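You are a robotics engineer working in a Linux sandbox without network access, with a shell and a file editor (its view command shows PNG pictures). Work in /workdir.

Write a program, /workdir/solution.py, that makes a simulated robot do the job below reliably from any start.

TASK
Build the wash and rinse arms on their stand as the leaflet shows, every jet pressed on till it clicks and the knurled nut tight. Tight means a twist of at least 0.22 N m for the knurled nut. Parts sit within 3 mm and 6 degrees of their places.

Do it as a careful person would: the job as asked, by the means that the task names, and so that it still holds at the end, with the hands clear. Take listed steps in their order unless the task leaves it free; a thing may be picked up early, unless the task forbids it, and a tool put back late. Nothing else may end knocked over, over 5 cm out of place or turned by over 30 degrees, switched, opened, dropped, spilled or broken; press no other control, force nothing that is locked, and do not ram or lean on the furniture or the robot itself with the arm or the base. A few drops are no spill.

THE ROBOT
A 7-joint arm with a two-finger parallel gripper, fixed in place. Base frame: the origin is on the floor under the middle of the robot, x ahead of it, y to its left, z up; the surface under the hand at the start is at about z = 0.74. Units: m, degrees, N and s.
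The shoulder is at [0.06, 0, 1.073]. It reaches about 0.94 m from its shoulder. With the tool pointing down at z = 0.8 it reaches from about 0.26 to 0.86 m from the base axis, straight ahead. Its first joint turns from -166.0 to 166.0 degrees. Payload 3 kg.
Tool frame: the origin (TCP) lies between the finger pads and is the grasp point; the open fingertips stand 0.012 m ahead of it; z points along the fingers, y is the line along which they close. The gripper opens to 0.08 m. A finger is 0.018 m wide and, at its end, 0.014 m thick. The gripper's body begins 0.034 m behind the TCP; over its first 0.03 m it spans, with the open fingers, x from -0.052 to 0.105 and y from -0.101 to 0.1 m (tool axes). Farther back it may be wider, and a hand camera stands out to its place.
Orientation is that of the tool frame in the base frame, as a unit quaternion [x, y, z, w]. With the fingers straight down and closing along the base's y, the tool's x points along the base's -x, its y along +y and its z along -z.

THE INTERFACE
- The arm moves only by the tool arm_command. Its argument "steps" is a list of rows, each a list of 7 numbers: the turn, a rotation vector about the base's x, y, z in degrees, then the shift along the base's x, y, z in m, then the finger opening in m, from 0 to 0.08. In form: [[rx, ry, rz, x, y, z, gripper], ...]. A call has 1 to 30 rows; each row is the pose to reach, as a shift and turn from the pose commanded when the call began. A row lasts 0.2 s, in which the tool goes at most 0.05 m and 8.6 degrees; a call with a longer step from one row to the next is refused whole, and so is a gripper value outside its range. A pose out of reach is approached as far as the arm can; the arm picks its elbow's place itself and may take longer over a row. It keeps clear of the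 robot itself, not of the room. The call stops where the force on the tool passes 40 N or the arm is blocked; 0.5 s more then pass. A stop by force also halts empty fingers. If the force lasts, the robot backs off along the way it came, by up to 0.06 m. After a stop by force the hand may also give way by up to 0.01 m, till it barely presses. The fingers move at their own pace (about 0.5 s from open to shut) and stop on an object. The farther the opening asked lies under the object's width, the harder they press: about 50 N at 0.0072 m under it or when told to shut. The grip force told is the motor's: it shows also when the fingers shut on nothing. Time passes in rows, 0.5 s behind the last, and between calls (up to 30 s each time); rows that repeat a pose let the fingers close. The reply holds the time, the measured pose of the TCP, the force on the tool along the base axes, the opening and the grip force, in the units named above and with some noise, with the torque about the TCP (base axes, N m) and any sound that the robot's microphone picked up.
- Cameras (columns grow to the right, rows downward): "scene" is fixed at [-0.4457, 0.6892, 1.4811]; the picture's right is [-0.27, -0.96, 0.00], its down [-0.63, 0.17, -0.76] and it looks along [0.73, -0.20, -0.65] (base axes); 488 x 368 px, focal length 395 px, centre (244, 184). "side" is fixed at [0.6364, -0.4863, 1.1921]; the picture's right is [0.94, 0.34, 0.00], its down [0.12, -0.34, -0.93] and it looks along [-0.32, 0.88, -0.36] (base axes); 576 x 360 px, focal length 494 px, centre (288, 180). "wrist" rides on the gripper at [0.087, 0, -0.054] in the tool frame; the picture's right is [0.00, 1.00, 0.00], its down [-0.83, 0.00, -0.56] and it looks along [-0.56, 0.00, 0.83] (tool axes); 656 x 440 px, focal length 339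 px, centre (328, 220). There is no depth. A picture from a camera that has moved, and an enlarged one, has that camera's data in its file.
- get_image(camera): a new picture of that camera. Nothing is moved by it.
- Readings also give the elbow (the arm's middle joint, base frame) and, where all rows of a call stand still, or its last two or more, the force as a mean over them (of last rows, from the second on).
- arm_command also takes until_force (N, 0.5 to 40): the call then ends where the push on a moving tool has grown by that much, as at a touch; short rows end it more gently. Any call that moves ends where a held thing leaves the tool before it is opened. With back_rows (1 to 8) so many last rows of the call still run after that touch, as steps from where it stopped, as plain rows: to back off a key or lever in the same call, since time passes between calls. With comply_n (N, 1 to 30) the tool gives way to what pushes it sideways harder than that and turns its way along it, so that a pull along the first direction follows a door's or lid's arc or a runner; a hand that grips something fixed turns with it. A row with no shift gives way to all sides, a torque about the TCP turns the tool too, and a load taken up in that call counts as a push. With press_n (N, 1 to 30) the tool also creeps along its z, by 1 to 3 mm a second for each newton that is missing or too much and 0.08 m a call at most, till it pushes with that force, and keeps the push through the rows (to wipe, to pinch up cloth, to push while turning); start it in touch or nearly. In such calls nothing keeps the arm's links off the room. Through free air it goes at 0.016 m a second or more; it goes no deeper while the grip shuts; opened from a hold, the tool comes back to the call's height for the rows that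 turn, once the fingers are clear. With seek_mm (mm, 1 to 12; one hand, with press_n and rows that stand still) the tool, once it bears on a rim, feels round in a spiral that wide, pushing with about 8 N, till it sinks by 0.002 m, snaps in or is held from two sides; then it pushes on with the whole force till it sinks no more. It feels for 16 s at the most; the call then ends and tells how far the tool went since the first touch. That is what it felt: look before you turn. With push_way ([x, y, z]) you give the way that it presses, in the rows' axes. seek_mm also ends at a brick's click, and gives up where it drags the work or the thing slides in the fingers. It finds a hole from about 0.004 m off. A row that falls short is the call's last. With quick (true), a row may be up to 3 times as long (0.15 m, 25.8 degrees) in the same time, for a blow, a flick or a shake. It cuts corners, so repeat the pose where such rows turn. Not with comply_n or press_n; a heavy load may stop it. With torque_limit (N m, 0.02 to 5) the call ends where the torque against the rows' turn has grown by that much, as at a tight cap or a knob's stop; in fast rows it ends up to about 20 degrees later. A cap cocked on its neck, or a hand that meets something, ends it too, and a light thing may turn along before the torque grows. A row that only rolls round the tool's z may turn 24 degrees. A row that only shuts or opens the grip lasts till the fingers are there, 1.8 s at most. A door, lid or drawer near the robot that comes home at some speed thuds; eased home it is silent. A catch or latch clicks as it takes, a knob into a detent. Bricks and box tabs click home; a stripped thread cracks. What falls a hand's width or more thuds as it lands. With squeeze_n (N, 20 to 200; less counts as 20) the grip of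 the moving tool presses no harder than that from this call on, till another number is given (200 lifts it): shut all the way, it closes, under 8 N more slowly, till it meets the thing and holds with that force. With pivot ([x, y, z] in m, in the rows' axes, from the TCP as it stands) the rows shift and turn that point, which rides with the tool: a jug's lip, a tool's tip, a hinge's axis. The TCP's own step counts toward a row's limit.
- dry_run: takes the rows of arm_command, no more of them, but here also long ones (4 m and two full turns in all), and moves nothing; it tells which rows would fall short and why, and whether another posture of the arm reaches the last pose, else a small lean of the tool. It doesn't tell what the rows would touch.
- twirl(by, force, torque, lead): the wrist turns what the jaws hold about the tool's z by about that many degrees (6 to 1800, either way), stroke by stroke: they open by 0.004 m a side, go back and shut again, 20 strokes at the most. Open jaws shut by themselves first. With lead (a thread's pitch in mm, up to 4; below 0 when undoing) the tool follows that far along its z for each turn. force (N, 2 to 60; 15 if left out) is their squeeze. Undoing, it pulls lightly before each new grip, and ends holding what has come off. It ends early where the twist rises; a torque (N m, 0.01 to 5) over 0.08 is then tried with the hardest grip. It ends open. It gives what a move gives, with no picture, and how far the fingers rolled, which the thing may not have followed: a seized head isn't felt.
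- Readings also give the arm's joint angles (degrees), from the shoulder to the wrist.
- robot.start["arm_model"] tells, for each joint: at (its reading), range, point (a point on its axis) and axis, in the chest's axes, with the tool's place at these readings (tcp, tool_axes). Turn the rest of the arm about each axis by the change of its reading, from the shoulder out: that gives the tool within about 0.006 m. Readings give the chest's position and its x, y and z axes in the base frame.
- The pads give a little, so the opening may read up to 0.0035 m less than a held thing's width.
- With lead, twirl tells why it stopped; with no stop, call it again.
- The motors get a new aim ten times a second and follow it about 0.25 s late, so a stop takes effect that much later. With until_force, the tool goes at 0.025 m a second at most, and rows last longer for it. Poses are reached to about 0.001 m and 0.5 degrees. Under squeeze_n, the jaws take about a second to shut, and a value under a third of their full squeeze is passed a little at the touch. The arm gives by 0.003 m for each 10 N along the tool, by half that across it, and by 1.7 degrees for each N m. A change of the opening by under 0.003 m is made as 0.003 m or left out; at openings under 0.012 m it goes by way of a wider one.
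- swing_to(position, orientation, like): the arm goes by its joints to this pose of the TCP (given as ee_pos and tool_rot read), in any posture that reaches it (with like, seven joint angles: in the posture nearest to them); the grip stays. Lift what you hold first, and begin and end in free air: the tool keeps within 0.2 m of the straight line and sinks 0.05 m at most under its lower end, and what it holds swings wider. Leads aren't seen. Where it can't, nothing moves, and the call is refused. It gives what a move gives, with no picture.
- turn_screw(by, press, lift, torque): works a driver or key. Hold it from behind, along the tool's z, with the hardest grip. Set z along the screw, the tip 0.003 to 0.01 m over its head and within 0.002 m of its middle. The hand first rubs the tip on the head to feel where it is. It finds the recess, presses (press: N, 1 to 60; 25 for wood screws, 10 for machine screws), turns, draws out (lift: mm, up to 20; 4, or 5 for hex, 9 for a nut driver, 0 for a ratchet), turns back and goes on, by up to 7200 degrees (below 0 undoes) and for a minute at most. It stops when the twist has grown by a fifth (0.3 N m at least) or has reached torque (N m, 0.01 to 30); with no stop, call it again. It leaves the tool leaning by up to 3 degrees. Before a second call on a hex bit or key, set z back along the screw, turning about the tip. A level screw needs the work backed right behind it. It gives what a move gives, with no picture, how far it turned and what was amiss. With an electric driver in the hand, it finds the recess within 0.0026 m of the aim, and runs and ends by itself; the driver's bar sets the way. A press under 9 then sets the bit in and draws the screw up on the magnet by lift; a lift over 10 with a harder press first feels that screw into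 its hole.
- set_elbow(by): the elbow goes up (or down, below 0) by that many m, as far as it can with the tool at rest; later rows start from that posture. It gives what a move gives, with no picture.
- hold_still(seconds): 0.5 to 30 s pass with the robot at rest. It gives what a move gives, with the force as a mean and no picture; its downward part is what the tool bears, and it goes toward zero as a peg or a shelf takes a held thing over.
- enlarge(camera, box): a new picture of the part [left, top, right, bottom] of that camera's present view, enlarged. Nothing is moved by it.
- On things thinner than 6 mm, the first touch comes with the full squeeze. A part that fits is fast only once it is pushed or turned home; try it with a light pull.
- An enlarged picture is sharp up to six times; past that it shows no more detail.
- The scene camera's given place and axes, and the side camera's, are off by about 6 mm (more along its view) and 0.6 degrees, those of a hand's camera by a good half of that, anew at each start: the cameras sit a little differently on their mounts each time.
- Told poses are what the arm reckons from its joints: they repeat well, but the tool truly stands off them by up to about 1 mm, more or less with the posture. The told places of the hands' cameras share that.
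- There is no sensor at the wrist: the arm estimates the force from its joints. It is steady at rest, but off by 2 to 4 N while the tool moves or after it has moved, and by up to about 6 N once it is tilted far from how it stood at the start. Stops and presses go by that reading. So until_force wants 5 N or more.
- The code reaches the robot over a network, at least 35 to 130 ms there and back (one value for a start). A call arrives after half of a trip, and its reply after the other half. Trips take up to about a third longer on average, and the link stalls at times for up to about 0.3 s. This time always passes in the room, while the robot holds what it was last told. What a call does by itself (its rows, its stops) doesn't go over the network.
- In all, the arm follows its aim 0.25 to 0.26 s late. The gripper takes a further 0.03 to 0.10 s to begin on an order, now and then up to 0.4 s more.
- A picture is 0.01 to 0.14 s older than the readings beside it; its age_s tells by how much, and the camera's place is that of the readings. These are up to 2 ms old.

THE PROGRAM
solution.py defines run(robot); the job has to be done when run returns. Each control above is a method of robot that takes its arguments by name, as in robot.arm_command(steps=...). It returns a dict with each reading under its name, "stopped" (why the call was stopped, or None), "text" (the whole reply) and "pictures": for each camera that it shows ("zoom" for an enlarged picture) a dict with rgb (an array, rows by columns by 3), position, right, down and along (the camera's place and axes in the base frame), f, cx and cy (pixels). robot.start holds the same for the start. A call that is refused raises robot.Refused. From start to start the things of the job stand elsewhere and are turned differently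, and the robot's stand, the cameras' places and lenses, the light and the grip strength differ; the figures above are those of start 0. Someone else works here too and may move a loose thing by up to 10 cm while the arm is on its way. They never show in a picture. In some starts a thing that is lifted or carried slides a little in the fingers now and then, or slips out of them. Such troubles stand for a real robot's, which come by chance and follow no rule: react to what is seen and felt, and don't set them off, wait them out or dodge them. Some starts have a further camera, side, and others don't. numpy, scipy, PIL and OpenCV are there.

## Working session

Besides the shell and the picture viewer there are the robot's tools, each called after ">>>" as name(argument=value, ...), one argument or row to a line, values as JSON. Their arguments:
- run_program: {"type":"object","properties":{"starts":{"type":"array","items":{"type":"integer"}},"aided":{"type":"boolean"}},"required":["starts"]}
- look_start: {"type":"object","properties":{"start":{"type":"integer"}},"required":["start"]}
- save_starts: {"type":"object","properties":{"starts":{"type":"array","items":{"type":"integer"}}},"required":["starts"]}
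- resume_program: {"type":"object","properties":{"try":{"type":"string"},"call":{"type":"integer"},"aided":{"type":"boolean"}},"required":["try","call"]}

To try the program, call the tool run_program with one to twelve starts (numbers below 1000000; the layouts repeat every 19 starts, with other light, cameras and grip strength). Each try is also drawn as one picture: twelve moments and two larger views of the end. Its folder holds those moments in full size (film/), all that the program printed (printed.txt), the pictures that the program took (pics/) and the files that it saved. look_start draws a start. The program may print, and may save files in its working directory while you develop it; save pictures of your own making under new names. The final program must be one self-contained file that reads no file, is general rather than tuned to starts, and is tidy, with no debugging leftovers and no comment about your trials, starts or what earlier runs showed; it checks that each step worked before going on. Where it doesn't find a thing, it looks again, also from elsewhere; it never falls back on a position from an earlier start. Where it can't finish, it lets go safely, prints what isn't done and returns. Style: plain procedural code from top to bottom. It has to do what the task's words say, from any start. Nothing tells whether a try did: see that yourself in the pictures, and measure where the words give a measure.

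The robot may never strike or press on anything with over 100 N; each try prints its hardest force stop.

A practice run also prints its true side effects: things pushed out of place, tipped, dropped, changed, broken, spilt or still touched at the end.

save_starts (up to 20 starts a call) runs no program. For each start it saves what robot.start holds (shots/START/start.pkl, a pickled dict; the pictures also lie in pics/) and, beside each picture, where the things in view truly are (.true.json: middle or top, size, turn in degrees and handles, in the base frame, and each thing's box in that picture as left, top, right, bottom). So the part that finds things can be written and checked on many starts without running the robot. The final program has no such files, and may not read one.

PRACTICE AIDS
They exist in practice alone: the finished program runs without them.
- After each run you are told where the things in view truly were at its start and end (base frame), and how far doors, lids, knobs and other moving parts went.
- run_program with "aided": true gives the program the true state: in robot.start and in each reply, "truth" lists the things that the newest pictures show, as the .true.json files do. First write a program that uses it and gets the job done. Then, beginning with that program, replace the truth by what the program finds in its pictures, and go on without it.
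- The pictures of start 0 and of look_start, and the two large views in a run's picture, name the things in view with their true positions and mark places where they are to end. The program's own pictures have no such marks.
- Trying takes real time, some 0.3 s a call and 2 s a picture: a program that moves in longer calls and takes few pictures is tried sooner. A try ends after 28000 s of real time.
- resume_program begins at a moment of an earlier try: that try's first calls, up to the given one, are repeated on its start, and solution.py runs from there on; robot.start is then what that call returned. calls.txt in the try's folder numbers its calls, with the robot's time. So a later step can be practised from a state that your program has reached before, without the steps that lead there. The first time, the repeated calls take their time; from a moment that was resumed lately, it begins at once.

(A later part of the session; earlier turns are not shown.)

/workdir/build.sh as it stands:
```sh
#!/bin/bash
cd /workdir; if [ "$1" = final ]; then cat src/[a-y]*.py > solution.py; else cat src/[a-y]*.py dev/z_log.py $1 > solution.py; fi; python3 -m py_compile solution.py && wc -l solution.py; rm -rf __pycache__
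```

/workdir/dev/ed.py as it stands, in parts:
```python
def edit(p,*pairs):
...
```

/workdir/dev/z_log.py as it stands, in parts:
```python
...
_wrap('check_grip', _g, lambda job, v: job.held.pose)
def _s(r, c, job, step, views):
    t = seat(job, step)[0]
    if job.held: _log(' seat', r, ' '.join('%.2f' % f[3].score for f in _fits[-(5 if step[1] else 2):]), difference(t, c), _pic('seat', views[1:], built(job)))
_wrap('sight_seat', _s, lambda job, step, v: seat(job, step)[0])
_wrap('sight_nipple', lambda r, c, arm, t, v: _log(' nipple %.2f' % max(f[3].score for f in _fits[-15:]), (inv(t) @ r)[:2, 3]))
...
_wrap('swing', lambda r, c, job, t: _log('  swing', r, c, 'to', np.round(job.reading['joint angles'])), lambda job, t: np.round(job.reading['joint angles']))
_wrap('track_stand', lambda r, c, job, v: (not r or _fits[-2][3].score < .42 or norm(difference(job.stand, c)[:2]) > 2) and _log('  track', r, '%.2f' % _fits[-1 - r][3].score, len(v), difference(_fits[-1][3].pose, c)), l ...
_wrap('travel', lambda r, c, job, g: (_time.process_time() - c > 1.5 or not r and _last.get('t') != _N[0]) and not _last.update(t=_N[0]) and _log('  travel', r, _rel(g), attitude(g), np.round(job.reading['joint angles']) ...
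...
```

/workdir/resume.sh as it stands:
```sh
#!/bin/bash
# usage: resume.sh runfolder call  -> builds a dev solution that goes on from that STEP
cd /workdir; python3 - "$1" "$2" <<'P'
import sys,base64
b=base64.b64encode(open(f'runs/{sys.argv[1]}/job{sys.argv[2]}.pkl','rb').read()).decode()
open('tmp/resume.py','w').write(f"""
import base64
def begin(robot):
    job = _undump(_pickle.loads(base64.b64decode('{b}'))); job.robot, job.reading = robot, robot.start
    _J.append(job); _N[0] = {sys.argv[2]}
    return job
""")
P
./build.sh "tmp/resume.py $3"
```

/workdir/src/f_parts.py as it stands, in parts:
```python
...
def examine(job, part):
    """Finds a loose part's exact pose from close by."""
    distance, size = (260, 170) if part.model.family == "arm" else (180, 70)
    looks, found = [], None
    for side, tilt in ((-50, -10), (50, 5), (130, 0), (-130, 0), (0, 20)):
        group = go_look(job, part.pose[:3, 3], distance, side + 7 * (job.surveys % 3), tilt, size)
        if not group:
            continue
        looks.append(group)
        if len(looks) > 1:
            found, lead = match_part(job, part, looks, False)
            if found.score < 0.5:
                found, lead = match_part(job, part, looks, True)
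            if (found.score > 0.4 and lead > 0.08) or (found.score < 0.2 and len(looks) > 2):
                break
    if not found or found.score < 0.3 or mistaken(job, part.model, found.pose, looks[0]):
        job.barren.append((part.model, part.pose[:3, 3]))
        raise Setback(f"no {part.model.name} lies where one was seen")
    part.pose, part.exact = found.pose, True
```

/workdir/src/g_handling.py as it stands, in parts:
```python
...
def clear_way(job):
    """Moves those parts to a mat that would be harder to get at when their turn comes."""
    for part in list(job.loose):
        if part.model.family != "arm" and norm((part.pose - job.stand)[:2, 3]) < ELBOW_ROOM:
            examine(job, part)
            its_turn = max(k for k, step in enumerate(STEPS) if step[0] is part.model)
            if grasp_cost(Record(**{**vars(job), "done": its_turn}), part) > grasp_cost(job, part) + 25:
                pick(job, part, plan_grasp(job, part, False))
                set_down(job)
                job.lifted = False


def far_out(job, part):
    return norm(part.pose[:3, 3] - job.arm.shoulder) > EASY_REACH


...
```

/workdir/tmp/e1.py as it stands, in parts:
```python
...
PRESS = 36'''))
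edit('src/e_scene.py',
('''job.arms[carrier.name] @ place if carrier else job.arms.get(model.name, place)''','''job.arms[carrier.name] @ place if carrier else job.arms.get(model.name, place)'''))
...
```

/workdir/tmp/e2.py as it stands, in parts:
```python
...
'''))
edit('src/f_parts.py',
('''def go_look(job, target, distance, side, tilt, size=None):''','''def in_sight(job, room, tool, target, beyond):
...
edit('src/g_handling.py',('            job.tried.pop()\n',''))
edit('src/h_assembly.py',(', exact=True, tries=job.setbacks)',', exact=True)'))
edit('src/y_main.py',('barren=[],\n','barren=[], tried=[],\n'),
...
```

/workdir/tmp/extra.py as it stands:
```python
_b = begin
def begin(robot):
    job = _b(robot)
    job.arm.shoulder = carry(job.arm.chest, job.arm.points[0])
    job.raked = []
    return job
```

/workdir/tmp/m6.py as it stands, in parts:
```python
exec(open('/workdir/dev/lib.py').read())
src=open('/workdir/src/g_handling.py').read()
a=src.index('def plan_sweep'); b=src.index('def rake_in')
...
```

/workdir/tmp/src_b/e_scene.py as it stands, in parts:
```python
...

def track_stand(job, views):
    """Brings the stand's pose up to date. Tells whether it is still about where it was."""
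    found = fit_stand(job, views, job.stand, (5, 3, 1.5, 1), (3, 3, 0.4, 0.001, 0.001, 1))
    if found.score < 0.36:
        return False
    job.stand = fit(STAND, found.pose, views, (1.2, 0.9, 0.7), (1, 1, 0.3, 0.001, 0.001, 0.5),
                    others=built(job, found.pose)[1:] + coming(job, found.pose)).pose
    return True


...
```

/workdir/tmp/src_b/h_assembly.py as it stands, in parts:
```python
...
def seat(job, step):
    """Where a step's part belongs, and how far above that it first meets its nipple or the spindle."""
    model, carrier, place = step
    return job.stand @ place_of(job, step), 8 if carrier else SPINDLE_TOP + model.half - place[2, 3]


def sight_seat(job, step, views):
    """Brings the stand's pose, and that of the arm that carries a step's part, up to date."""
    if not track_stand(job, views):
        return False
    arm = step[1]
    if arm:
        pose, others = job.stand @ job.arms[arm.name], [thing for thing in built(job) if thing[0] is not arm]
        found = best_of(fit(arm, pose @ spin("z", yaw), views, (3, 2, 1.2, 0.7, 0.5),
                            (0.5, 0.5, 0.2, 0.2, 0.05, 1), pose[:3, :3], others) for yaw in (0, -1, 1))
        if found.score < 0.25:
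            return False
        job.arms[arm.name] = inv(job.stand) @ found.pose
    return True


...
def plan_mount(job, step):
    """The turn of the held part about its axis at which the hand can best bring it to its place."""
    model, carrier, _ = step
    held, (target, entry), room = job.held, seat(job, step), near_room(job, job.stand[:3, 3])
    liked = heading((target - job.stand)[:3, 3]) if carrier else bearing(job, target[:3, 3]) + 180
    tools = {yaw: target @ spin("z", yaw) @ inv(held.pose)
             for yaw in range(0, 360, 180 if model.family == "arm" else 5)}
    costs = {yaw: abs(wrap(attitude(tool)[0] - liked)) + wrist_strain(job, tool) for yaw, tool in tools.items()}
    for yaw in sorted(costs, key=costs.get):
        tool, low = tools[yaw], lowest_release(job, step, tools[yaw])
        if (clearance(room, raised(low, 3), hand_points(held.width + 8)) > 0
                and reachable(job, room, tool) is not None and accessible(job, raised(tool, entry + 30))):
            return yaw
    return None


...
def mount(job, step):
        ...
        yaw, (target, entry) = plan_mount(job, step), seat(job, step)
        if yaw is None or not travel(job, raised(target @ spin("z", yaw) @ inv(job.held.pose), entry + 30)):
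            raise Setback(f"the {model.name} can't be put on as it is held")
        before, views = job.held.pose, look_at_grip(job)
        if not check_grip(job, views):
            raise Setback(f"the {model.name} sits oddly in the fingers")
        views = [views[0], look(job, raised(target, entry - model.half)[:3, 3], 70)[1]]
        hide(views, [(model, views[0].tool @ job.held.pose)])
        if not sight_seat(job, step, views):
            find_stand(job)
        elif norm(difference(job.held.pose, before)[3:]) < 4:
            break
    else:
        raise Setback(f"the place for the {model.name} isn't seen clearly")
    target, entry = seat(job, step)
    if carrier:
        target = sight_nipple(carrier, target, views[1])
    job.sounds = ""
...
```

>>> resume_program(
  try="runs/029_start25",
  call=503,
)

```text
start 25: the program ran to its end; ended at 1819 s after 645 calls; force stops 0; side effects: none; picture: runs/045_start25/film.png
truly, at the start (base frame, m): spray arm stand middle [0.605, 0.152, 0.792], turned -92.0 degrees; thrust washer middle [0.75, 0.38, 0.758], turned -90.0 degrees; long wash arm middle [0.625, 0.502, 0.76], turned 0.0 degrees; spacer bush middle [0.685, -0.059, 0.759], turned -66.0 degrees; short rinse arm middle [0.609, -0.194, 0.758], turned -4.0 degrees; thrust washer middle [0.742, -0.081, 0.758], turned -94.0 degrees; black wash jet middle [0.714, 0.317, 0.749], turned -179.0 degrees; black wash jet middle [0.605, 0.345, 0.757], turned -151.0 degrees; black wash jet middle [0.428, 0.354, 0.749], turned 113.0 degrees; black wash jet middle [0.619, 0.552, 0.749], turned 135.0 degrees; black wash jet middle [0.53, 0.376, 0.757], turned 73.0 degrees; black wash jet middle [0.506, 0.33, 0.749], turned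 106.0 degrees; red drive jet middle [0.682, 0.609, 0.749], turned -6.0 degrees; red drive jet middle [0.84, 0.377, 0.749], turned -5.0 degrees; blue rinse jet middle [0.581, -0.019, 0.749], turned 119.0 degrees; blue rinse jet middle [0.575, -0.123, 0.756], turned -76.0 degrees
truly, at the end (base frame, m): spray arm stand middle [0.605, 0.152, 0.792], turned -92.0 degrees; thrust washer middle [0.604, 0.152, 0.828], turned -168.0 degrees; long wash arm middle [0.605, 0.152, 0.787], turned -92.0 degrees; spacer bush middle [0.605, 0.152, 0.802], turned -88.0 degrees; short rinse arm middle [0.604, 0.152, 0.823], turned -1.0 degrees; black wash jet middle [0.603, 0.072, 0.801], turned 149.0 degrees; black wash jet middle [0.604, 0.105, 0.801], turned -125.0 degrees; black wash jet middle [0.608, 0.232, 0.801], turned -73.0 degrees; black wash jet middle [0.609, 0.265, 0.801], turned -13.0 degrees; black wash jet middle [0.607, 0.199, 0.801], turned -73.0 degrees; black wash jet middle [0.602, 0.039, 0.801], turned 100.0 degrees; red drive jet middle [0.61, 0.3, 0.801], turned 117.0 degrees; red drive jet middle [0.601, 0.004, 0.801], turned 76.0 degrees; blue rinse jet middle [0.499, 0.155, 0.835], turned 78.0 degrees; blue rinse jet middle [0.709, 0.149, 0.835], turned 28.0 degrees; blue rinse jet middle [0.549, 0.153, 0.835], turned 54.0 degrees
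Step 8: the black jet had to be raked in
All parts are on, and the nut is tight.
```

```bash
cd /workdir; head -40 runs/045_start25/log.txt | cut -c1-170; ./resume.sh 040_start2025 442 tmp/extra.py
```

```text
524   748 survey sho(347,14) red(-456,62) red(-230,226) blu(226,-97) blu(278,-21) blu(272,-105) blu(288,105) nut(272,31) bla(-566,72) was(-232,144) bus(208,85)
524   748 STEP 8 black jet [-113.     0.    17.5]
533   765  seated None d001
540   776  match black jet 2 False 0.78+0.06 [-569.3   72.     8.7] lean 90 
543   781  match black jet 3 False 0.78+0.08 [-569.3   72.     8.7] lean 90 
543   781 SETBACK the fingers can't get at the black jet
549   792  match short arm 2 False 0.58+0.58 [346.6  13.4  13.7] lean 0 
549   792  grasp cost 17 [ -3.9 -24.9   0.2] [-89.4   0.   52.5] open 39 True  7 cpu 0.2
558   807  picked sc 0.49 [-1.9  0.6  0.1  0.   0.7 -0.1] w 21.5
560   807  grip 0.53/0.51 [-0.5 -0.2 -0.1  0.3  0.3 -0.3] d002
560   807  sweep [-562.6 -128.9   26.5] [-385.7  -95.8   26.5] [-171.2  -24.7   -0.7] bar [-581.7  -27.    17. ] cpu 6.3
570   840  grip 0.31/0.42 [ 1.4  0.3  1.4 -0.1  0.5 -0.2] d003
570   840  set down [-326.2 -221.3   26.2] [-171.2  -25.    -0. ] lean 1 cpu 0.1
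572   844  release z26.5 [-0.2, 0.0, 3.2] [ 98.  45. -35. 126.  16.   3.  49.]
574   848 SETBACK the black jet had to be raked in
581   858   swing True [119.   2. -64. 116.   2.  63.  45.] to [ 51.   1. -30. 112.   0.  75.  -1.]
582   858 stand found [604.3 152.4 739.9] 0.56
601   885 survey sho(-346,-122) red(-232,224) red(-398,72) blu(226,-97) blu(278,-21) blu(272,-105) blu(288,105) nut(272,31) bla(-400,102) was(-232,144) bus(208,87)
601   885 STEP 8 black jet [-113.     0.    17.5]
610   902  seated None d004
617   914  match black jet 2 False 0.64+0.12 [-403.8  103.3    8.9] lean 90 
617   914  grasp cost 181 [ 27.3  48.1 -22.8] [-8.9  0.  10.9] open 28 False  7 cpu 0.9
617   914  grasp cost 407 [ 27.3  48.1 -22.8] [-8.9  0.  10.9] open 28 False  7 cpu 1.0
620   924   swing True [ 34.   1.   3. 116.   0.  63. -60.] to [  37.   10.    4.  104.   -1.   66. -166.]
627   934  picked sc 0.73 [ 0.7  0.2 -0.   0.  -0.  -0.2] w 16.2
629   934  grip 0.86/0.86 [ 0.1  0.   0.   0.1  0.7 -0.1] d005
629   934  set down [-271.8  -26.8   24.2] [ 27.3 -30.   -0. ] lean 11 cpu 0.2
631   940  release z24.4 [1.1, 1.6, 2.6] [  33.   70.   10.   49.   -4.   90. -168.]
640   956  match black jet 2 False 0.86+0.25 [-267.4  -36.3   17.5] lean 0 
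640   956  grasp cost 4 [-78.5  -0.   -0.1] [-0.  -0.   4.4] open 34 True  7 cpu 0.3
648   966  picked sc 0.88 [ 0.1  0.1 -0.  -0.   0.   0. ] w 16.8
652   972  grip 0.78/0.78 [ 0.2 -0.  -0.   0.1  0.3  0. ] d006
654   972   track True 0.39 2 [-0.1 -0.2 -0.8 -0.  -0.   0.3]
654   972  seat True 0.39 0.39 0.55 0.51 0.55 [-0.7 -0.8 -0.6  0.   0.1  0.2] d007
654   972  nipple 0.67 [-0.5  0.7]
656   977  threaded at [ 0. -0.] yaw [128.5  -1.3  -1.3]
657   977    < arm_command  row 7: touch z65.5 [-0.1, 0.5, 2.1] 
657   979  release z65.5 [-0.1, 0.5, 2.1] [ 66.  43. -41. 112.  42.  39.  51.]
668   993    < arm_command snap  z82.2 [0.8, 1.1, 25.5] 
669   996  press 3/4 9/3 15/2 22/1 26/1
1899 solution.py
```

>>> resume_program(
  try="runs/040_start2025",
  call=442,
)

```text
start 2025: the program ran to its end; ended at 1744 s after 730 calls; force stops 0; side effects: none; picture: runs/046_start2025/film.png
truly, at the start (base frame, m): spray arm stand middle [0.427, 0.51, 0.792], turned -44.0 degrees; thrust washer middle [0.368, 0.764, 0.758], turned -45.0 degrees; long wash arm middle [0.205, 0.758, 0.76], turned 49.0 degrees; spacer bush middle [0.778, 0.441, 0.751], turned 139.0 degrees; short rinse arm middle [0.661, 0.167, 0.757], turned 61.0 degrees; thrust washer middle [0.693, 0.438, 0.758], turned -45.0 degrees; black wash jet middle [0.173, 0.641, 0.757], turned -97.0 degrees; black wash jet middle [0.203, 0.545, 0.757], turned -109.0 degrees; black wash jet middle [0.148, 0.549, 0.749], turned -96.0 degrees; black wash jet middle [0.26, 0.612, 0.757], turned 77.0 degrees; black wash jet middle [0.288, 0.635, 0.757], turned 23.0 degrees; black wash jet middle [0.223, 0.673, 0.757], turned 88.0 degrees; red drive jet middle [0.168, 0.846, 0.749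], turned 57.0 degrees; red drive jet middle [0.39, 0.804, 0.757], turned -166.0 degrees; blue rinse jet middle [0.557, 0.192, 0.756], turned 53.0 degrees; blue rinse jet middle [0.481, 0.235, 0.756], turned 80.0 degrees
truly, at the end (base frame, m): spray arm stand middle [0.427, 0.51, 0.792], turned -44.0 degrees; long wash arm middle [0.427, 0.511, 0.787], turned -44.0 degrees; spacer bush middle [0.427, 0.511, 0.802], turned 127.0 degrees; short rinse arm middle [0.427, 0.509, 0.823], turned 46.0 degrees; thrust washer middle [0.428, 0.51, 0.828], turned -82.0 degrees; black wash jet middle [0.346, 0.589, 0.801], turned 118.0 degrees; black wash jet middle [0.508, 0.432, 0.801], turned -113.0 degrees; black wash jet middle [0.37, 0.566, 0.801], turned -164.0 degrees; black wash jet middle [0.484, 0.455, 0.801], turned 91.0 degrees; black wash jet middle [0.461, 0.478, 0.801], turned -27.0 degrees; black wash jet middle [0.393, 0.543, 0.801], turned -55.0 degrees; red drive jet middle [0.321, 0.614, 0.801], turned -165.0 degrees; red drive jet middle [0.533, 0.407, 0.801], turned -111.0 degrees; blue rinse jet middle [0.354, 0.434, 0.835], turned 93.0 degrees; blue rinse jet middle [0.465, 0.549, 0.835], turned 137.0 degrees; blue rinse jet middle [0.499, 0.585, 0.835], turned 154.0 degrees
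Step 10: the red jet had to be raked in
Step 10: the red jet had to be raked in
Step 10: the place for the red jet isn't seen clearly
All parts are on, and the nut is tight.
```

```bash
cd /workdir; tail -n +61 runs/044_start25/log.txt | cut -c1-170; grep -B8 -A3 "isn't seen clearly" runs/046_start2025/log.txt | cut -c1-170 | head -60
```

```text
773  1215 STEP 8 black jet [-113.     0.    17.5]
782  1233  seated None d022
789  1246  match black jet 2 False 0.20+0.04 [ 355.6 -231.7   10.3] lean 83 d023
789  1246  match black jet 2 True 0.28+0.10 [ 353.6 -230.1   10.7] lean 115 d024
792  1254  match black jet 3 False 0.15+0.02 [ 357.  -233.2    9.4] lean 140 d025
792  1254  match black jet 3 True 0.17+0.02 [ 370.7 -234.6   13.6] lean 94 d026
792  1254 SETBACK no black jet lies where one was seen
800  1271   swing True [-38.   2.  54. 116.  -1.  63.   1.] to [ 48.  10.   0. 104.  -0.  66.  68.]
816  1292 survey sho(-342,-120) red(-462,-174) red(-230,226) blu(272,-104) blu(226,-96) blu(278,-20) blu(288,106) nut(272,32) was(-232,144) bus(208,86)
816  1292 STEP 8 black jet [-113.     0.    17.5]
825  1308  seated None d027
825  1308 SETBACK no black jet is in sight
831  1319   swing True [  -2.    1.   28.  116.   -0.   63. -129.] to [ 21. -26.  -0. 139.  -0.  75.   0.]
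832  1319 stand found [603.8 152.1 740.1] 0.58
851  1346 survey sho(-342,-120) red(-462,-174) red(-230,224) blu(226,-96) blu(276,-20) blu(272,-104) blu(288,106) nut(272,32) bla(592,385) was(-234,144) bus(208,88)
851  1346 STEP 8 black jet [-113.     0.    17.5]
860  1363  seated None d028
867  1377  match black jet 2 False 0.34+0.14 [577.  391.5   8.2] lean 158 d029
867  1377  match black jet 2 True 0.34+0.08 [577.  391.5   8.2] lean 158 d030
867  1377 SETBACK the fingers can't get at the black jet
874  1397  match short arm 2 False 0.62+0.62 [-342.4 -120.1   14.1] lean 1 
874  1397  grasp cost 14 [-95.7 -24.9  -0.9] [-89.4  -0.   52.5] open 39 True  7 cpu 0.2
882  1409  picked sc 0.47 [-0.1  1.4  0.1  0.2 -0.1  0.2] w 21.5
884  1409  grip 0.66/0.66 [ 0.1  0.3 -0.   0.4  0.1 -0.3] d031
884  1409  sweep [408.7 282.5  26. ] [574.8  95.6  26. ] [129.6 -24.7  -0.5] bar [485.8 351.   17. ] cpu 6.0
895  1445  grip 0.34/0.30 [-0.6  0.  -0.1  0.2 -0.3 -0.2] d032
895  1445  set down [330.6 -39.3  25.7] [169.6 -24.    0. ] lean 1 cpu 0.2
897  1450  release z26.6 [0.2, 1.4, 1.5] [-30.  34.   8. 141.  -4. -19. -10.]
899  1453 SETBACK the black jet had to be raked in
918  1483   swing True [-60.  -7.  97. 116.   8.  64.  64.] to [-16.  10.   4. 104.  -0.  66.  30.]
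924  1490 survey sho(347,61) red(-230,226) red(-460,-172) blu(276,-20) blu(272,-104) blu(226,-96) blu(288,106) nut(272,32) was(-234,142) bus(208,88)
924  1490 STEP 8 black jet [-113.     0.    17.5]
933  1507  seated None d033
933  1507 SETBACK no black jet is in sight
935  1510 END cpu 183
677   948   track False 0.34 2 [-0.5  0.6  0.4  0.   0.   0.6]
677   948  seat False 0.32 0.28 0.28 0.16 0.34 [0. 0. 0. 0. 0. 0.] d011
683   955  grip 0.75/0.75 [ 0.  -0.   0.1 -0.  -0.  -0. ] d012
685   955   track False 0.33 2 [-1.   0.6  0.5  0.   0.   0.7]
685   955  seat False 0.75 0.28 0.30 0.16 0.33 [0. 0. 0. 0. 0. 0.] d013
691   962  grip 0.74/0.74 [-0.1  0.   0.   0.   0.   0. ] d014
693   962   track False 0.33 2 [-0.9  0.3  0.5  0.   0.   0.6]
693   962  seat False 0.29 0.28 0.28 0.16 0.33 [0. 0. 0. 0. 0. 0.] d015
696   966 SETBACK the place for the red jet isn't seen clearly
699   967  grip 0.83/0.83 [ 0.1  0.  -0.   0.   0.1  0. ] d016
699   967  set down [257.2 -81.   23.4] [-125.7   -0.     0. ] lean 1 cpu 0.1
701   972  release z22.9 [-0.7, 0.3, 1.0] [ 62.  40. -30. 120.  41.  30. -53.]
```

```bash
cd /workdir; grep -H "track False" runs/0{29,30,32,33,34,35,36,37,38,39,40,41,42,43,44,45,46}_*/log.txt 2>/dev/null | sed 's/runs\///; s/\/log.txt//' | cut -c1-110 | head -70; echo; grep -h "track True" runs/040_*/log.txt | awk '{print $5}' | sort | uniq -c | head -20; grep -A25 "place for the red jet" runs/046_start2025/log.txt | cut -c1-150
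```

```text
029_start13:430   576   track False 0.35 2 [ 0.5 -0.4  0.4 -0.  -0.  -0.1]
029_start15:150   213   track False 0.00 2 [0.  0.  0.1 0.  0.  0. ]
029_start15:153   218   track False 0.21 2 [-0.2 -0.1 -0.1 -0.  -0.  -0.2]
029_start15:174   236   track False 0.00 2 [ 0.   0.  -0.1  0.   0.   0. ]
029_start15:177   240   track False 0.20 2 [ 0.   0.  -0.3 -0.  -0.  -0.1]
029_start15:198   260   track False 0.00 2 [ 0.   0.  -0.4  0.   0.   0. ]
029_start15:201   264   track False 0.21 2 [ 0.2  0.3 -0.5 -0.  -0.  -0.1]
029_start15:578   789   track False 0.31 2 [ 0.6 -0.6  0.6  0.  -0.  -0.6]
029_start19:509   740   track False 0.34 2 [-0.5  0.3 -0.3 -0.  -0.  -0.7]
040_start2016:101   148   track False 0.24 2 [-0.5  0.4 -0.  -0.  -0.   0.1]
040_start2016:104   151   track False 0.17 2 [ 1.5 -1.5 -0.  -0.  -0.   0.6]
040_start2017: 87   124   track False 0.26 2 [ 1.7  3.3  0.1 -0.  -0.  -1. ]
040_start2017: 90   126   track False 0.20 2 [ 1.9  2.3  0.1  0.   0.  -0.9]
040_start2025:411   561   track False 0.36 2 [-1.2 -1.1  0.7 -0.   0.  -0.1]
040_start2025:528   733   track False 0.36 2 [-0.9 -0.4 -0.1 -0.   0.  -0.4]
040_start2025:644   903   track False 0.36 2 [-1.  -0.5 -0.1 -0.   0.  -0.3]
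040_start2025:728  1027   track False 0.36 2 [-1.   0.1 -0.1 -0.   0.  -0.4]
041_start2025:447   605   track False 0.36 2 [-0.7 -0.9  0.  -0.   0.  -0.3]
041_start2025:543   748   track False 0.36 2 [ 0.3 -0.1 -0.  -0.   0.  -0. ]
041_start2025:575   791   track False 0.34 2 [-0.8 -0.2  0.2 -0.  -0.   0. ]
046_start2025:447   605   track False 0.36 2 [-0.6 -0.6  0.  -0.   0.  -0.3]
046_start2025:618   864   track False 0.34 2 [-0.6  0.6  0.3 -0.   0.   0.2]
046_start2025:669   941   track False 0.33 2 [-0.8  0.9  0.8  0.   0.   0.6]
046_start2025:677   948   track False 0.34 2 [-0.5  0.6  0.4  0.   0.   0.6]
046_start2025:685   955   track False 0.33 2 [-1.   0.6  0.5  0.   0.   0.7]
046_start2025:693   962   track False 0.33 2 [-0.9  0.3  0.5  0.   0.   0.6]

      7 0.36
      2 0.37
      1 0.38
      1 0.39
      5 0.40
      1 0.41
      1 0.45
696   966 SETBACK the place for the red jet isn't seen clearly
699   967  grip 0.83/0.83 [ 0.1  0.  -0.   0.   0.1  0. ] d016
699   967  set down [257.2 -81.   23.4] [-125.7   -0.     0. ] lean 1 cpu 0.1
701   972  release z22.9 [-0.7, 0.3, 1.0] [ 62.  40. -30. 120.  41.  30. -53.]
725  1001 survey sho(-263,-58) red(256,-82) blu(314,-134) blu(324,-92) blu(316,-50) blu(230,-156) nut(184,-146) was(240,140) bus(296,186)
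725  1001 STEP 10 red jet [-148.     0.    17.5]
734  1016  seated None d017
741  1030  match red jet 2 False 0.87+0.27 [256.6 -81.5  18.1] lean 0 
741  1030  grasp cost 3 [-100.2    0.2   -0.3] [-0.   0.   4.5] open 34 True  9 cpu 0.2
749  1039  picked sc 0.70 [ 0.4 -0.1 -0.1 -0.1 -0.2  0. ] w 16.7
752  1043  grip 0.71/0.73 [ 0.2  0.1  0.2  0.  -0.  -0. ] d018
754  1043   track True 0.36 2 [ 0.1 -0.2  0.4  0.   0.   0.7]
754  1043  seat True 0.36 0.32 0.44 0.50 0.29 [-0.4  0.   0.5 -0.1  0.1 -0. ] d019
754  1043  nipple 0.67 [-0.3 -0.2]
756  1047  threaded at [0. 0.] yaw [165.3  -0.9  -1.9]
757  1049  release z66.6 [-1.3, -1.3, 8.4] [ 55.  42.  12. 101. -15.  37.  91.]
769  1065    < arm_command snap  z81.9 [0.7, -2.6, 21.8] 
770  1068  press 0/1 5/2 10/2 15/1 18/2 22/3
773  1071  seated 0.76 [-0.1  1.   1.  -1.6  1.1  0. ] d020
773  1071 STEP 11 bush [ 0.  0. 62.]
779  1079  match bush 2 False 0.72+0.34 [300.9 191.3  11.7] lean 2 
779  1079  grasp cost 24 [-116.8  -16.5    0.9] [ 2.4 -0.   7.3] open 42 True  10 cpu 0.9
779  1079  grasp cost 24 [-116.8  -16.5    0.9] [ 2.4 -0.   7.3] open 42 True  10 cpu 0.9
787  1090  picked sc 0.74 [-0.2 -0.3 -0.3  0.2  0.3 -0. ] w 24.5
790  1094  grip 0.90/0.91 [-0.8  0.2  0.3 -0.4  1.7  0.2] d021
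792  1094  seat True 0.48 0.69 [ 0.3  0.5  0.5 -0.  -0.  -1.1] d022
```

```bash
cd /workdir; python3 - <<'P'
import sys; sys.path.insert(0,'dev')
from ed import edit
edit('src/e_scene.py',
('def track_stand(job, views):','def track_stand(job, views, needed=0.36):'),
('    if found.score < 0.36:\n','    if found.score < needed:\n'))
edit('src/h_assembly.py',
('def sight_seat(job, step, views):','def sight_seat(job, step, views, needed=0.36):'),
('    if not track_stand(job, views):\n','    if not track_stand(job, views, needed):\n'),
('''    model, carrier, _ = step
    for _ in range(4):
''','''    model, carrier, _ = step
    for needed in (0.36, 0.3, 0.3, 0.3):  # a poorer match will do when the stand has only just been seen
'''),
('        if not sight_seat(job, step, views):\n            find_stand','        if not sight_seat(job, step, views, needed):\n            find_stand'))
edit('src/f_parts.py',
('''    """Finds a loose part's exact pose from close by."""''','''    """Finds a loose part's exact pose from close by. Tells whether the match is beyond doubt."""'''),
('''    part.pose, part.exact = found.pose, True
''','''    part.pose, part.exact = found.pose, True
    return found.score > 0.5
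'''))
edit('src/g_handling.py',
('''        examine(job, part)
        if far_out(job, part) and grasp_cost''','''        certain = examine(job, part)
        if certain and far_out(job, part) and grasp_cost'''))
edit('dev/z_log.py',
("def _s(r, c, job, step, views):","def _s(r, c, job, step, views, *a):"),
("lambda job, step, v: seat(job, step)[0])","lambda job, step, v, *a: seat(job, step)[0])"),
("lambda r, c, job, v: (not r","lambda r, c, job, v, *a: (not r"),
("lambda job, v: job.stand)","lambda job, v, *a: job.stand)"))
P
./build.sh final; python3 dev/lint.py; awk 'length>114' solution.py; cat src/c_pictures.py
```

```text
1793 solution.py
unused globals {'run'}
shadows in shift {'x'}
shadows in ring {'x'}
shadows in lathe {'x'}
shadows in grid {'x'}
shadows in stand_shape {'x'}
shadows in arm_shape {'x'}
shadows in hand_points {'x'}
shadows in calibrate {'x'}
shadows in behind_leaflet {'x'}
shadows in survey {'x'}
shadows in first_guesses {'x'}
shadows in check_grip {'x'}
shadows in told_misses {'x'}
shadows in mount_misses {'x'}


# ---------------------------------------------------------------- pictures

def make_view(picture):
    left, _, right = np.linalg.svd(np.c_[picture["right"], picture["down"], picture["along"]])
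    told = frame(1000 * np.array(picture["position"]), left @ right)
    return Record(told=told, pose=told, f=picture["f"], centre=np.array([picture["cx"], picture["cy"]]),
                  rgb=picture["rgb"], blind=np.zeros(picture["rgb"].shape[:2], bool), levels={})


def place_view(job, view):
    """Works out where the tool and the wrist camera really were for a picture."""
    view.tool = nudge(view.told, job.told_error) @ inv(job.told_mount)
    view.pose = view.tool @ job.mount
    view.blind = cover(view, [carry(view.tool, finger) for finger in fingers(view.width)], 2)
    return view


def project(view, points):
    seen = (points - view.pose[:3, 3]) @ view.pose[:3, :3]
    return view.centre + view.f * seen[..., :2] / np.maximum(seen[..., 2:], 1)


def in_front(camera, solid):
    """The part of a convex solid that lies ahead of a camera at that pose."""
    depth = (solid - camera[:3, 3]) @ camera[:3, 2:3] - 30
    ahead = depth[:, 0] > 0
    share = depth[ahead, None] / (depth[ahead, None] - depth[~ahead])
    cuts = solid[ahead, None] + share * (solid[~ahead] - solid[ahead, None])
    return np.vstack([solid[ahead], cuts.reshape(-1, 3)])


def silhouette(view, solid, pose=np.eye(4)):
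    """Those corners of a convex solid at that pose that make up its outline in a view."""
    solid = in_front(inv(pose) @ view.pose, solid)
    if len(solid) < 3:
        return solid[:0]
    pixels = project(view, carry(pose, solid)).astype(np.float32)
    return solid[cv2.convexHull(pixels, returnPoints=False)[:, 0]]


def cover(view, solids, margin=0):
    """The pixels that these solids take up, grown by a margin."""
    mask = np.zeros(view.rgb.shape[:2], np.uint8)
    for corners in filter(len, (silhouette(view, solid) for solid in solids)):
        cv2.fillConvexPoly(mask, project(view, corners).astype(np.int32), 1)
    return cv2.dilate(mask, np.ones((2 * margin + 1,) * 2, np.uint8)) > 0


def wrist_view(job, picture):
    view = make_view(picture)
    view.width, view.read = 1000 * job.reading["width"], tool_pose(job)
    return place_view(job, view)


def look(job, target=None, size=90):
    """A wrist picture and, given a target, an enlargement that shows size mm around it."""
    wide = wrist_view(job, job.robot.get_image(camera="wrist")["pictures"]["wrist"])
    if target is None:
        return [wide]
    whole = np.array(wide.rgb.shape[1::-1], float)
    zoom = np.clip(whole[1] * norm(target - wide.pose[:3, 3]) / (wide.f * size), 1.2, 6)
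    half = whole / zoom / 2
    middle = np.clip(project(wide, target), half, whole - half)
    box = [float(side) for side in np.r_[middle - half, middle + half]]
    return [wide, wrist_view(job, job.robot.enlarge(camera="wrist", box=box)["pictures"]["zoom"])]


def softened(view, scale=1):
    """The picture shrunk by that scale and smoothed, and the slope that its grain has."""
    if scale not in view.levels:
        image = view.rgb.astype(np.float32)
        image = cv2.resize(image, None, fx=1 / scale, fy=1 / scale, interpolation=cv2.INTER_AREA)
        image = cv2.GaussianBlur(image, (0, 0), 0.8)
        view.levels[scale] = image, np.median(norm(image[::4, 2:] - image[::4, :-2], axis=2)) / 2
    return view.levels[scale]


# ---------------------------------------------------------------- matching models to edges

def blocked(planes, points, eye):
    """Whether a convex solid lies between each point and the eye."""
    height = points @ planes[:, :3].T + planes[:, 3]
    rate = (eye - points) @ planes[:, :3].T
    crossing = -height / np.where(rate == 0, 1e-9, rate)
    return (np.where(rate < 0, crossing, 0).max(1, initial=0)
            < np.where(rate >= 0, crossing, 1).min(1, initial=1))


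def outline(model, pose, view, spacing, others=()):
    """Points on the model's edges that show in the view, and the edges' normals in the picture."""
    eye = carry(inv(pose), view.pose[:3, 3])
    loops = [(silhouette(view, solid, pose), k) for k, solid in enumerate(model.solids)]
    loops += [(loop, -1) for loop, side in model.lines
              if side == 0 or side * unit(eye - loop.mean(0))[2] > 0.25]
    points, normals, owners = [np.zeros((0, 3))], [np.zeros((0, 2))], [[]]
    for loop, k in (entry for entry in loops if len(entry[0])):
        loop = np.vstack([loop, loop[:1]])
        steps = np.diff(project(view, carry(pose, loop)), axis=0)
        along = np.r_[0, np.cumsum(norm(steps, axis=1))]
        stations = np.arange(spacing / 2, along[-1], max(spacing, along[-1] / 800))
        i = np.searchsorted(along, stations) - 1
        depth = np.maximum(carry(inv(view.pose) @ pose, loop)[:, 2], 1)
        near, far = (along[i + 1] - stations) / depth[i], (stations - along[i]) / depth[i + 1]
        points.append(loop[i] + (far / (near + far))[:, None] * (loop[i + 1] - loop[i]))
        normals.append(unit(steps[i]) @ [[0, -1], [1, 0]])
        owners.append(np.full(len(i), k))
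    points, normals, owners = np.vstack(points), np.vstack(normals), np.concatenate(owners)
    pixels = project(view, carry(pose, points))
    shown = ((pixels > 4) & (pixels < np.array(view.rgb.shape[1::-1]) - 4)).all(1)
    shown &= points[:, 2] >= model.floor
    if model.solids:
        shown[shown] = ~view.blind[tuple(pixels[shown].astype(int).T[::-1])]
    probes = points + 0.25 * normals @ view.pose[:3, :2].T @ pose[:3, :3]
    probes += np.where(owners < 0, 2, -0.8)[:, None] * unit(eye - probes)
    for k, planes in enumerate(model.faces):
        tested = shown & (owners != k)
        shown[tested] = ~blocked(planes, probes[tested], eye)
    for other, place in others:
        relative = inv(place) @ pose
        for planes in other.faces:
            shown[shown] = ~blocked(planes, carry(relative, probes[shown]), carry(relative, eye))
    return carry(pose, points[shown]), normals[shown]


def find_edges(image, grain, pixels, normals, reach):
    """How far along each normal the likeliest edge lies, and how distinct it is (0 to 1)."""
    steps = np.arange(-reach - 1.5, reach + 1.6, 0.5)
    tangents = normals @ [[0, 1], [-1, 0]]
    lanes = []
    for lane in (-1.5, 0, 1.5):
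        at = (pixels + lane * tangents - 0.5)[:, None] + steps[:, None] * normals[:, None]
        lanes.append(cv2.remap(image, at.astype(np.float32), None, cv2.INTER_LINEAR,
                               borderMode=cv2.BORDER_REPLICATE))
    profile = sum(lanes) / 3
    slope = norm(profile[:, 4:] - profile[:, :-4], axis=2) / 2
    askew = norm(lanes[2] - lanes[0], axis=2)[:, 3:-3] / 3
    before, here, after = slope[:, :-2], slope[:, 1:-1], slope[:, 2:]
    distinct = here ** 2 / (here ** 2 + 6 * askew ** 2 + (2 * grain + 1) ** 2)
    distinct *= (here >= before) & (here >= after)
    steps = steps[3:-3]
    merit = distinct * here ** 0.3 * np.exp(-0.8 * (steps / reach) ** 2)
    best = np.arange(len(pixels)), merit.argmax(1)
    bend = np.minimum(before + after - 2 * here, -1e-6)[best]
    return steps[best[1]] + 0.25 * np.clip((before - after)[best] / bend, -1, 1), distinct[best]


def edge_terms(model, pose, view, reach, others):
    """For each edge point: its motion with the pose, miss, distinctness, reach and weight."""
    pixel = norm(pose[:3, 3] - view.pose[:3, 3]) / view.f
    scale = 2 ** int(np.clip(np.ceil(np.log2(reach / pixel / 5)), 0, 4))
    points, normals = outline(model, pose, view, 4 * scale, others)
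    if len(points) < 6:
        return np.zeros((0, 10))
    span = max(2.0, round(reach / pixel / scale))
    miss, distinct = find_edges(*softened(view, scale), project(view, points) / scale, normals, span)
    seen = carry(inv(view.pose), points)
    across = np.c_[normals, -(normals * seen[:, :2]).sum(1) / seen[:, 2]] @ view.pose[:3, :3].T
    size = scale * seen[:, 2] / view.f
    weight = min(0.25, 16 / len(points)) / (0.12 ** 2 + (0.3 * size) ** 2)
    return np.c_[across, np.radians(np.cross(points - pose[:3, 3], across)),
                 miss * size, distinct, span * size, weight]


def fit(model, pose, views, reaches, slack, axes=np.eye(3), others=()):
    """Moves a model onto the edges within each reach in turn.

    The slack is how far the pose may be off along and about the axes. The result holds the pose,
    the share of the outline that met an edge, and how closely the edges fix the pose.
    """
    axes = np.kron(np.eye(2), axes)
    prior = axes @ np.diag(1 / np.square(slack)) @ axes.T
    moved = np.zeros(6)
    for reach in reaches:
        terms = np.vstack([np.zeros((0, 10))] + [edge_terms(model, pose, view, reach, others) for view in views])
        if not len(terms):
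            return Record(pose=pose, score=0.0, firmness=prior)
        motion, (miss, distinct, span, weight) = terms[:, :6], terms[:, 6:].T
        step = np.zeros(6)
        for softness in (0.6, 0.35, 0.25):
            trust = weight * distinct / (1 + ((miss - motion @ step) / (softness * span)) ** 2)
            firmness = motion.T @ (trust[:, None] * motion) + prior
            step = np.linalg.solve(firmness, motion.T @ (trust * miss) - prior @ moved)
        moved += step
        pose = nudge(pose, step)
    met = distinct * np.exp(-((miss - motion @ step) / (0.6 * span)) ** 2)
    return Record(pose=pose, score=np.average(met, weights=weight), firmness=firmness)


def best_of(fits):
    return max(fits, key=lambda found: found.score)


# ---------------------------------------------------------------- searching maps of the table

def make_area(origin, xs, ys, cell):
    """A map's extent: the pose of its first cell, the cell's size and the count of cells."""
    return Record(corner=origin @ shift(xs[0], ys[0]), cell=cell,
                  size=(int((xs[1] - xs[0]) / cell), int((ys[1] - ys[0]) / cell)))


def flatten(view, image, area, height):
    """An image of the view, laid out on the area at that height. What isn't seen is not a number."""
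    plane = inv(view.pose) @ area.corner @ shift(z=height)
    rays = np.c_[area.cell * plane[:3, :2], plane[:3, 3]]
    lens = np.array([[view.f, 0, view.centre[0] - 0.5], [0, view.f, view.centre[1] - 0.5], [0, 0, 1]])
    image = np.array(image, np.float32)
    image[view.blind] = np.nan
    flat = cv2.warpPerspective(image, lens @ rays, area.size, borderValue=(np.nan,) * 4,
                               flags=cv2.INTER_LINEAR | cv2.WARP_INVERSE_MAP)
    depth = rays[2, 0] * np.arange(area.size[0]) + rays[2, 1] * np.arange(area.size[1])[:, None]
    flat[depth + rays[2, 2] < 20] = np.nan
    return flat


def peaks(score, apart, count):
    """The cells (column, row) of the highest local maxima."""
    rows, columns = np.nonzero(score >= cv2.dilate(score, np.ones((apart, apart), np.uint8)))
    found = []
    for i in np.argsort(-score[rows, columns])[:20 * count]:
        if all(np.hypot(columns[i] - column, rows[i] - row) > apart / 2 for column, row in found):
            found.append((columns[i], rows[i]))
    return found[:count]


def sweep(area, maps, points, weights, yaws, count=1):
    """The level poses at which a pattern of weighted points answers the maps best."""
    half = int(norm(points, axis=1).max() / area.cell) + 2
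    best = np.full(maps[0].shape, -np.inf, np.float32)
    best_yaw = np.zeros(best.shape)
    for yaw in yaws:
        cells = half + np.round(points @ spin("z", yaw)[:2, :2].T / area.cell).astype(int)
        score = 0
        for layer, weight in zip(maps, weights(yaw)):
            kernel = np.zeros((2 * half + 1,) * 2, np.float32)
            np.add.at(kernel, (cells[:, 1], cells[:, 0]), weight)
            score = score + cv2.filter2D(layer, -1, kernel, borderType=cv2.BORDER_CONSTANT)
        best_yaw[score > best] = yaw
        best = np.maximum(best, score)
    return [(best[row, column], area.corner @ shift(column * area.cell, row * area.cell)
             @ spin("z", best_yaw[row, column])) for column, row in peaks(best, 15, count)]


def edge_maps(views, area, height):
    """The edges that the views agree on at that height, as the cosine and sine of twice their angle."""
    total = 0
    for view in views:
        dy, dx = np.gradient(flatten(view, np.log(softened(view)[0] + 20), area, height), axis=(0, 1))
        strength = (dx * dx + dy * dy).sum(2) + 0.06 ** 2
        layers = [(dx * dx - dy * dy).sum(2), (2 * dx * dy).sum(2), strength]
        total = total + np.nan_to_num(layers / strength)
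    return [cv2.GaussianBlur(layer / (total[2] + 0.3), (0, 0), 1) for layer in total[:2]]


def spot_rim(views, rim, area, yaws, count):
    """The level poses at which a closed, level line follows the edges best, with a score each."""
    ends = np.roll(rim, -1, axis=0)
    pieces = [np.linspace(start, end, int(norm(end - start) / 2) + 1, endpoint=False)
              for start, end in zip(rim, ends)]
    angles = np.repeat([heading(way) + 90 for way in ends - rim], [len(piece) for piece in pieces])

    def weights(yaw):
        doubled = np.radians(2 * (angles + yaw))
        return np.array([np.cos(doubled), np.sin(doubled)]) / len(angles)

    return sweep(area, edge_maps(views, area, rim[0, 2]), np.vstack(pieces)[:, :2], weights, yaws, count)


def mosaic(views, images, area, height):
    """The median of the views' images on the area, and zero where fewer than two of them see it."""
    layers = np.sort([flatten(view, image, area, height) for view, image in zip(views, images)], axis=0)
    count = np.isfinite(layers).sum(0, keepdims=True)
    middle = [np.take_along_axis(layers, np.maximum(count - odd, 0) // 2, 0) for odd in (0, 1)]
    return np.where(count > 1, np.mean(middle, axis=0), 0)[0]
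```

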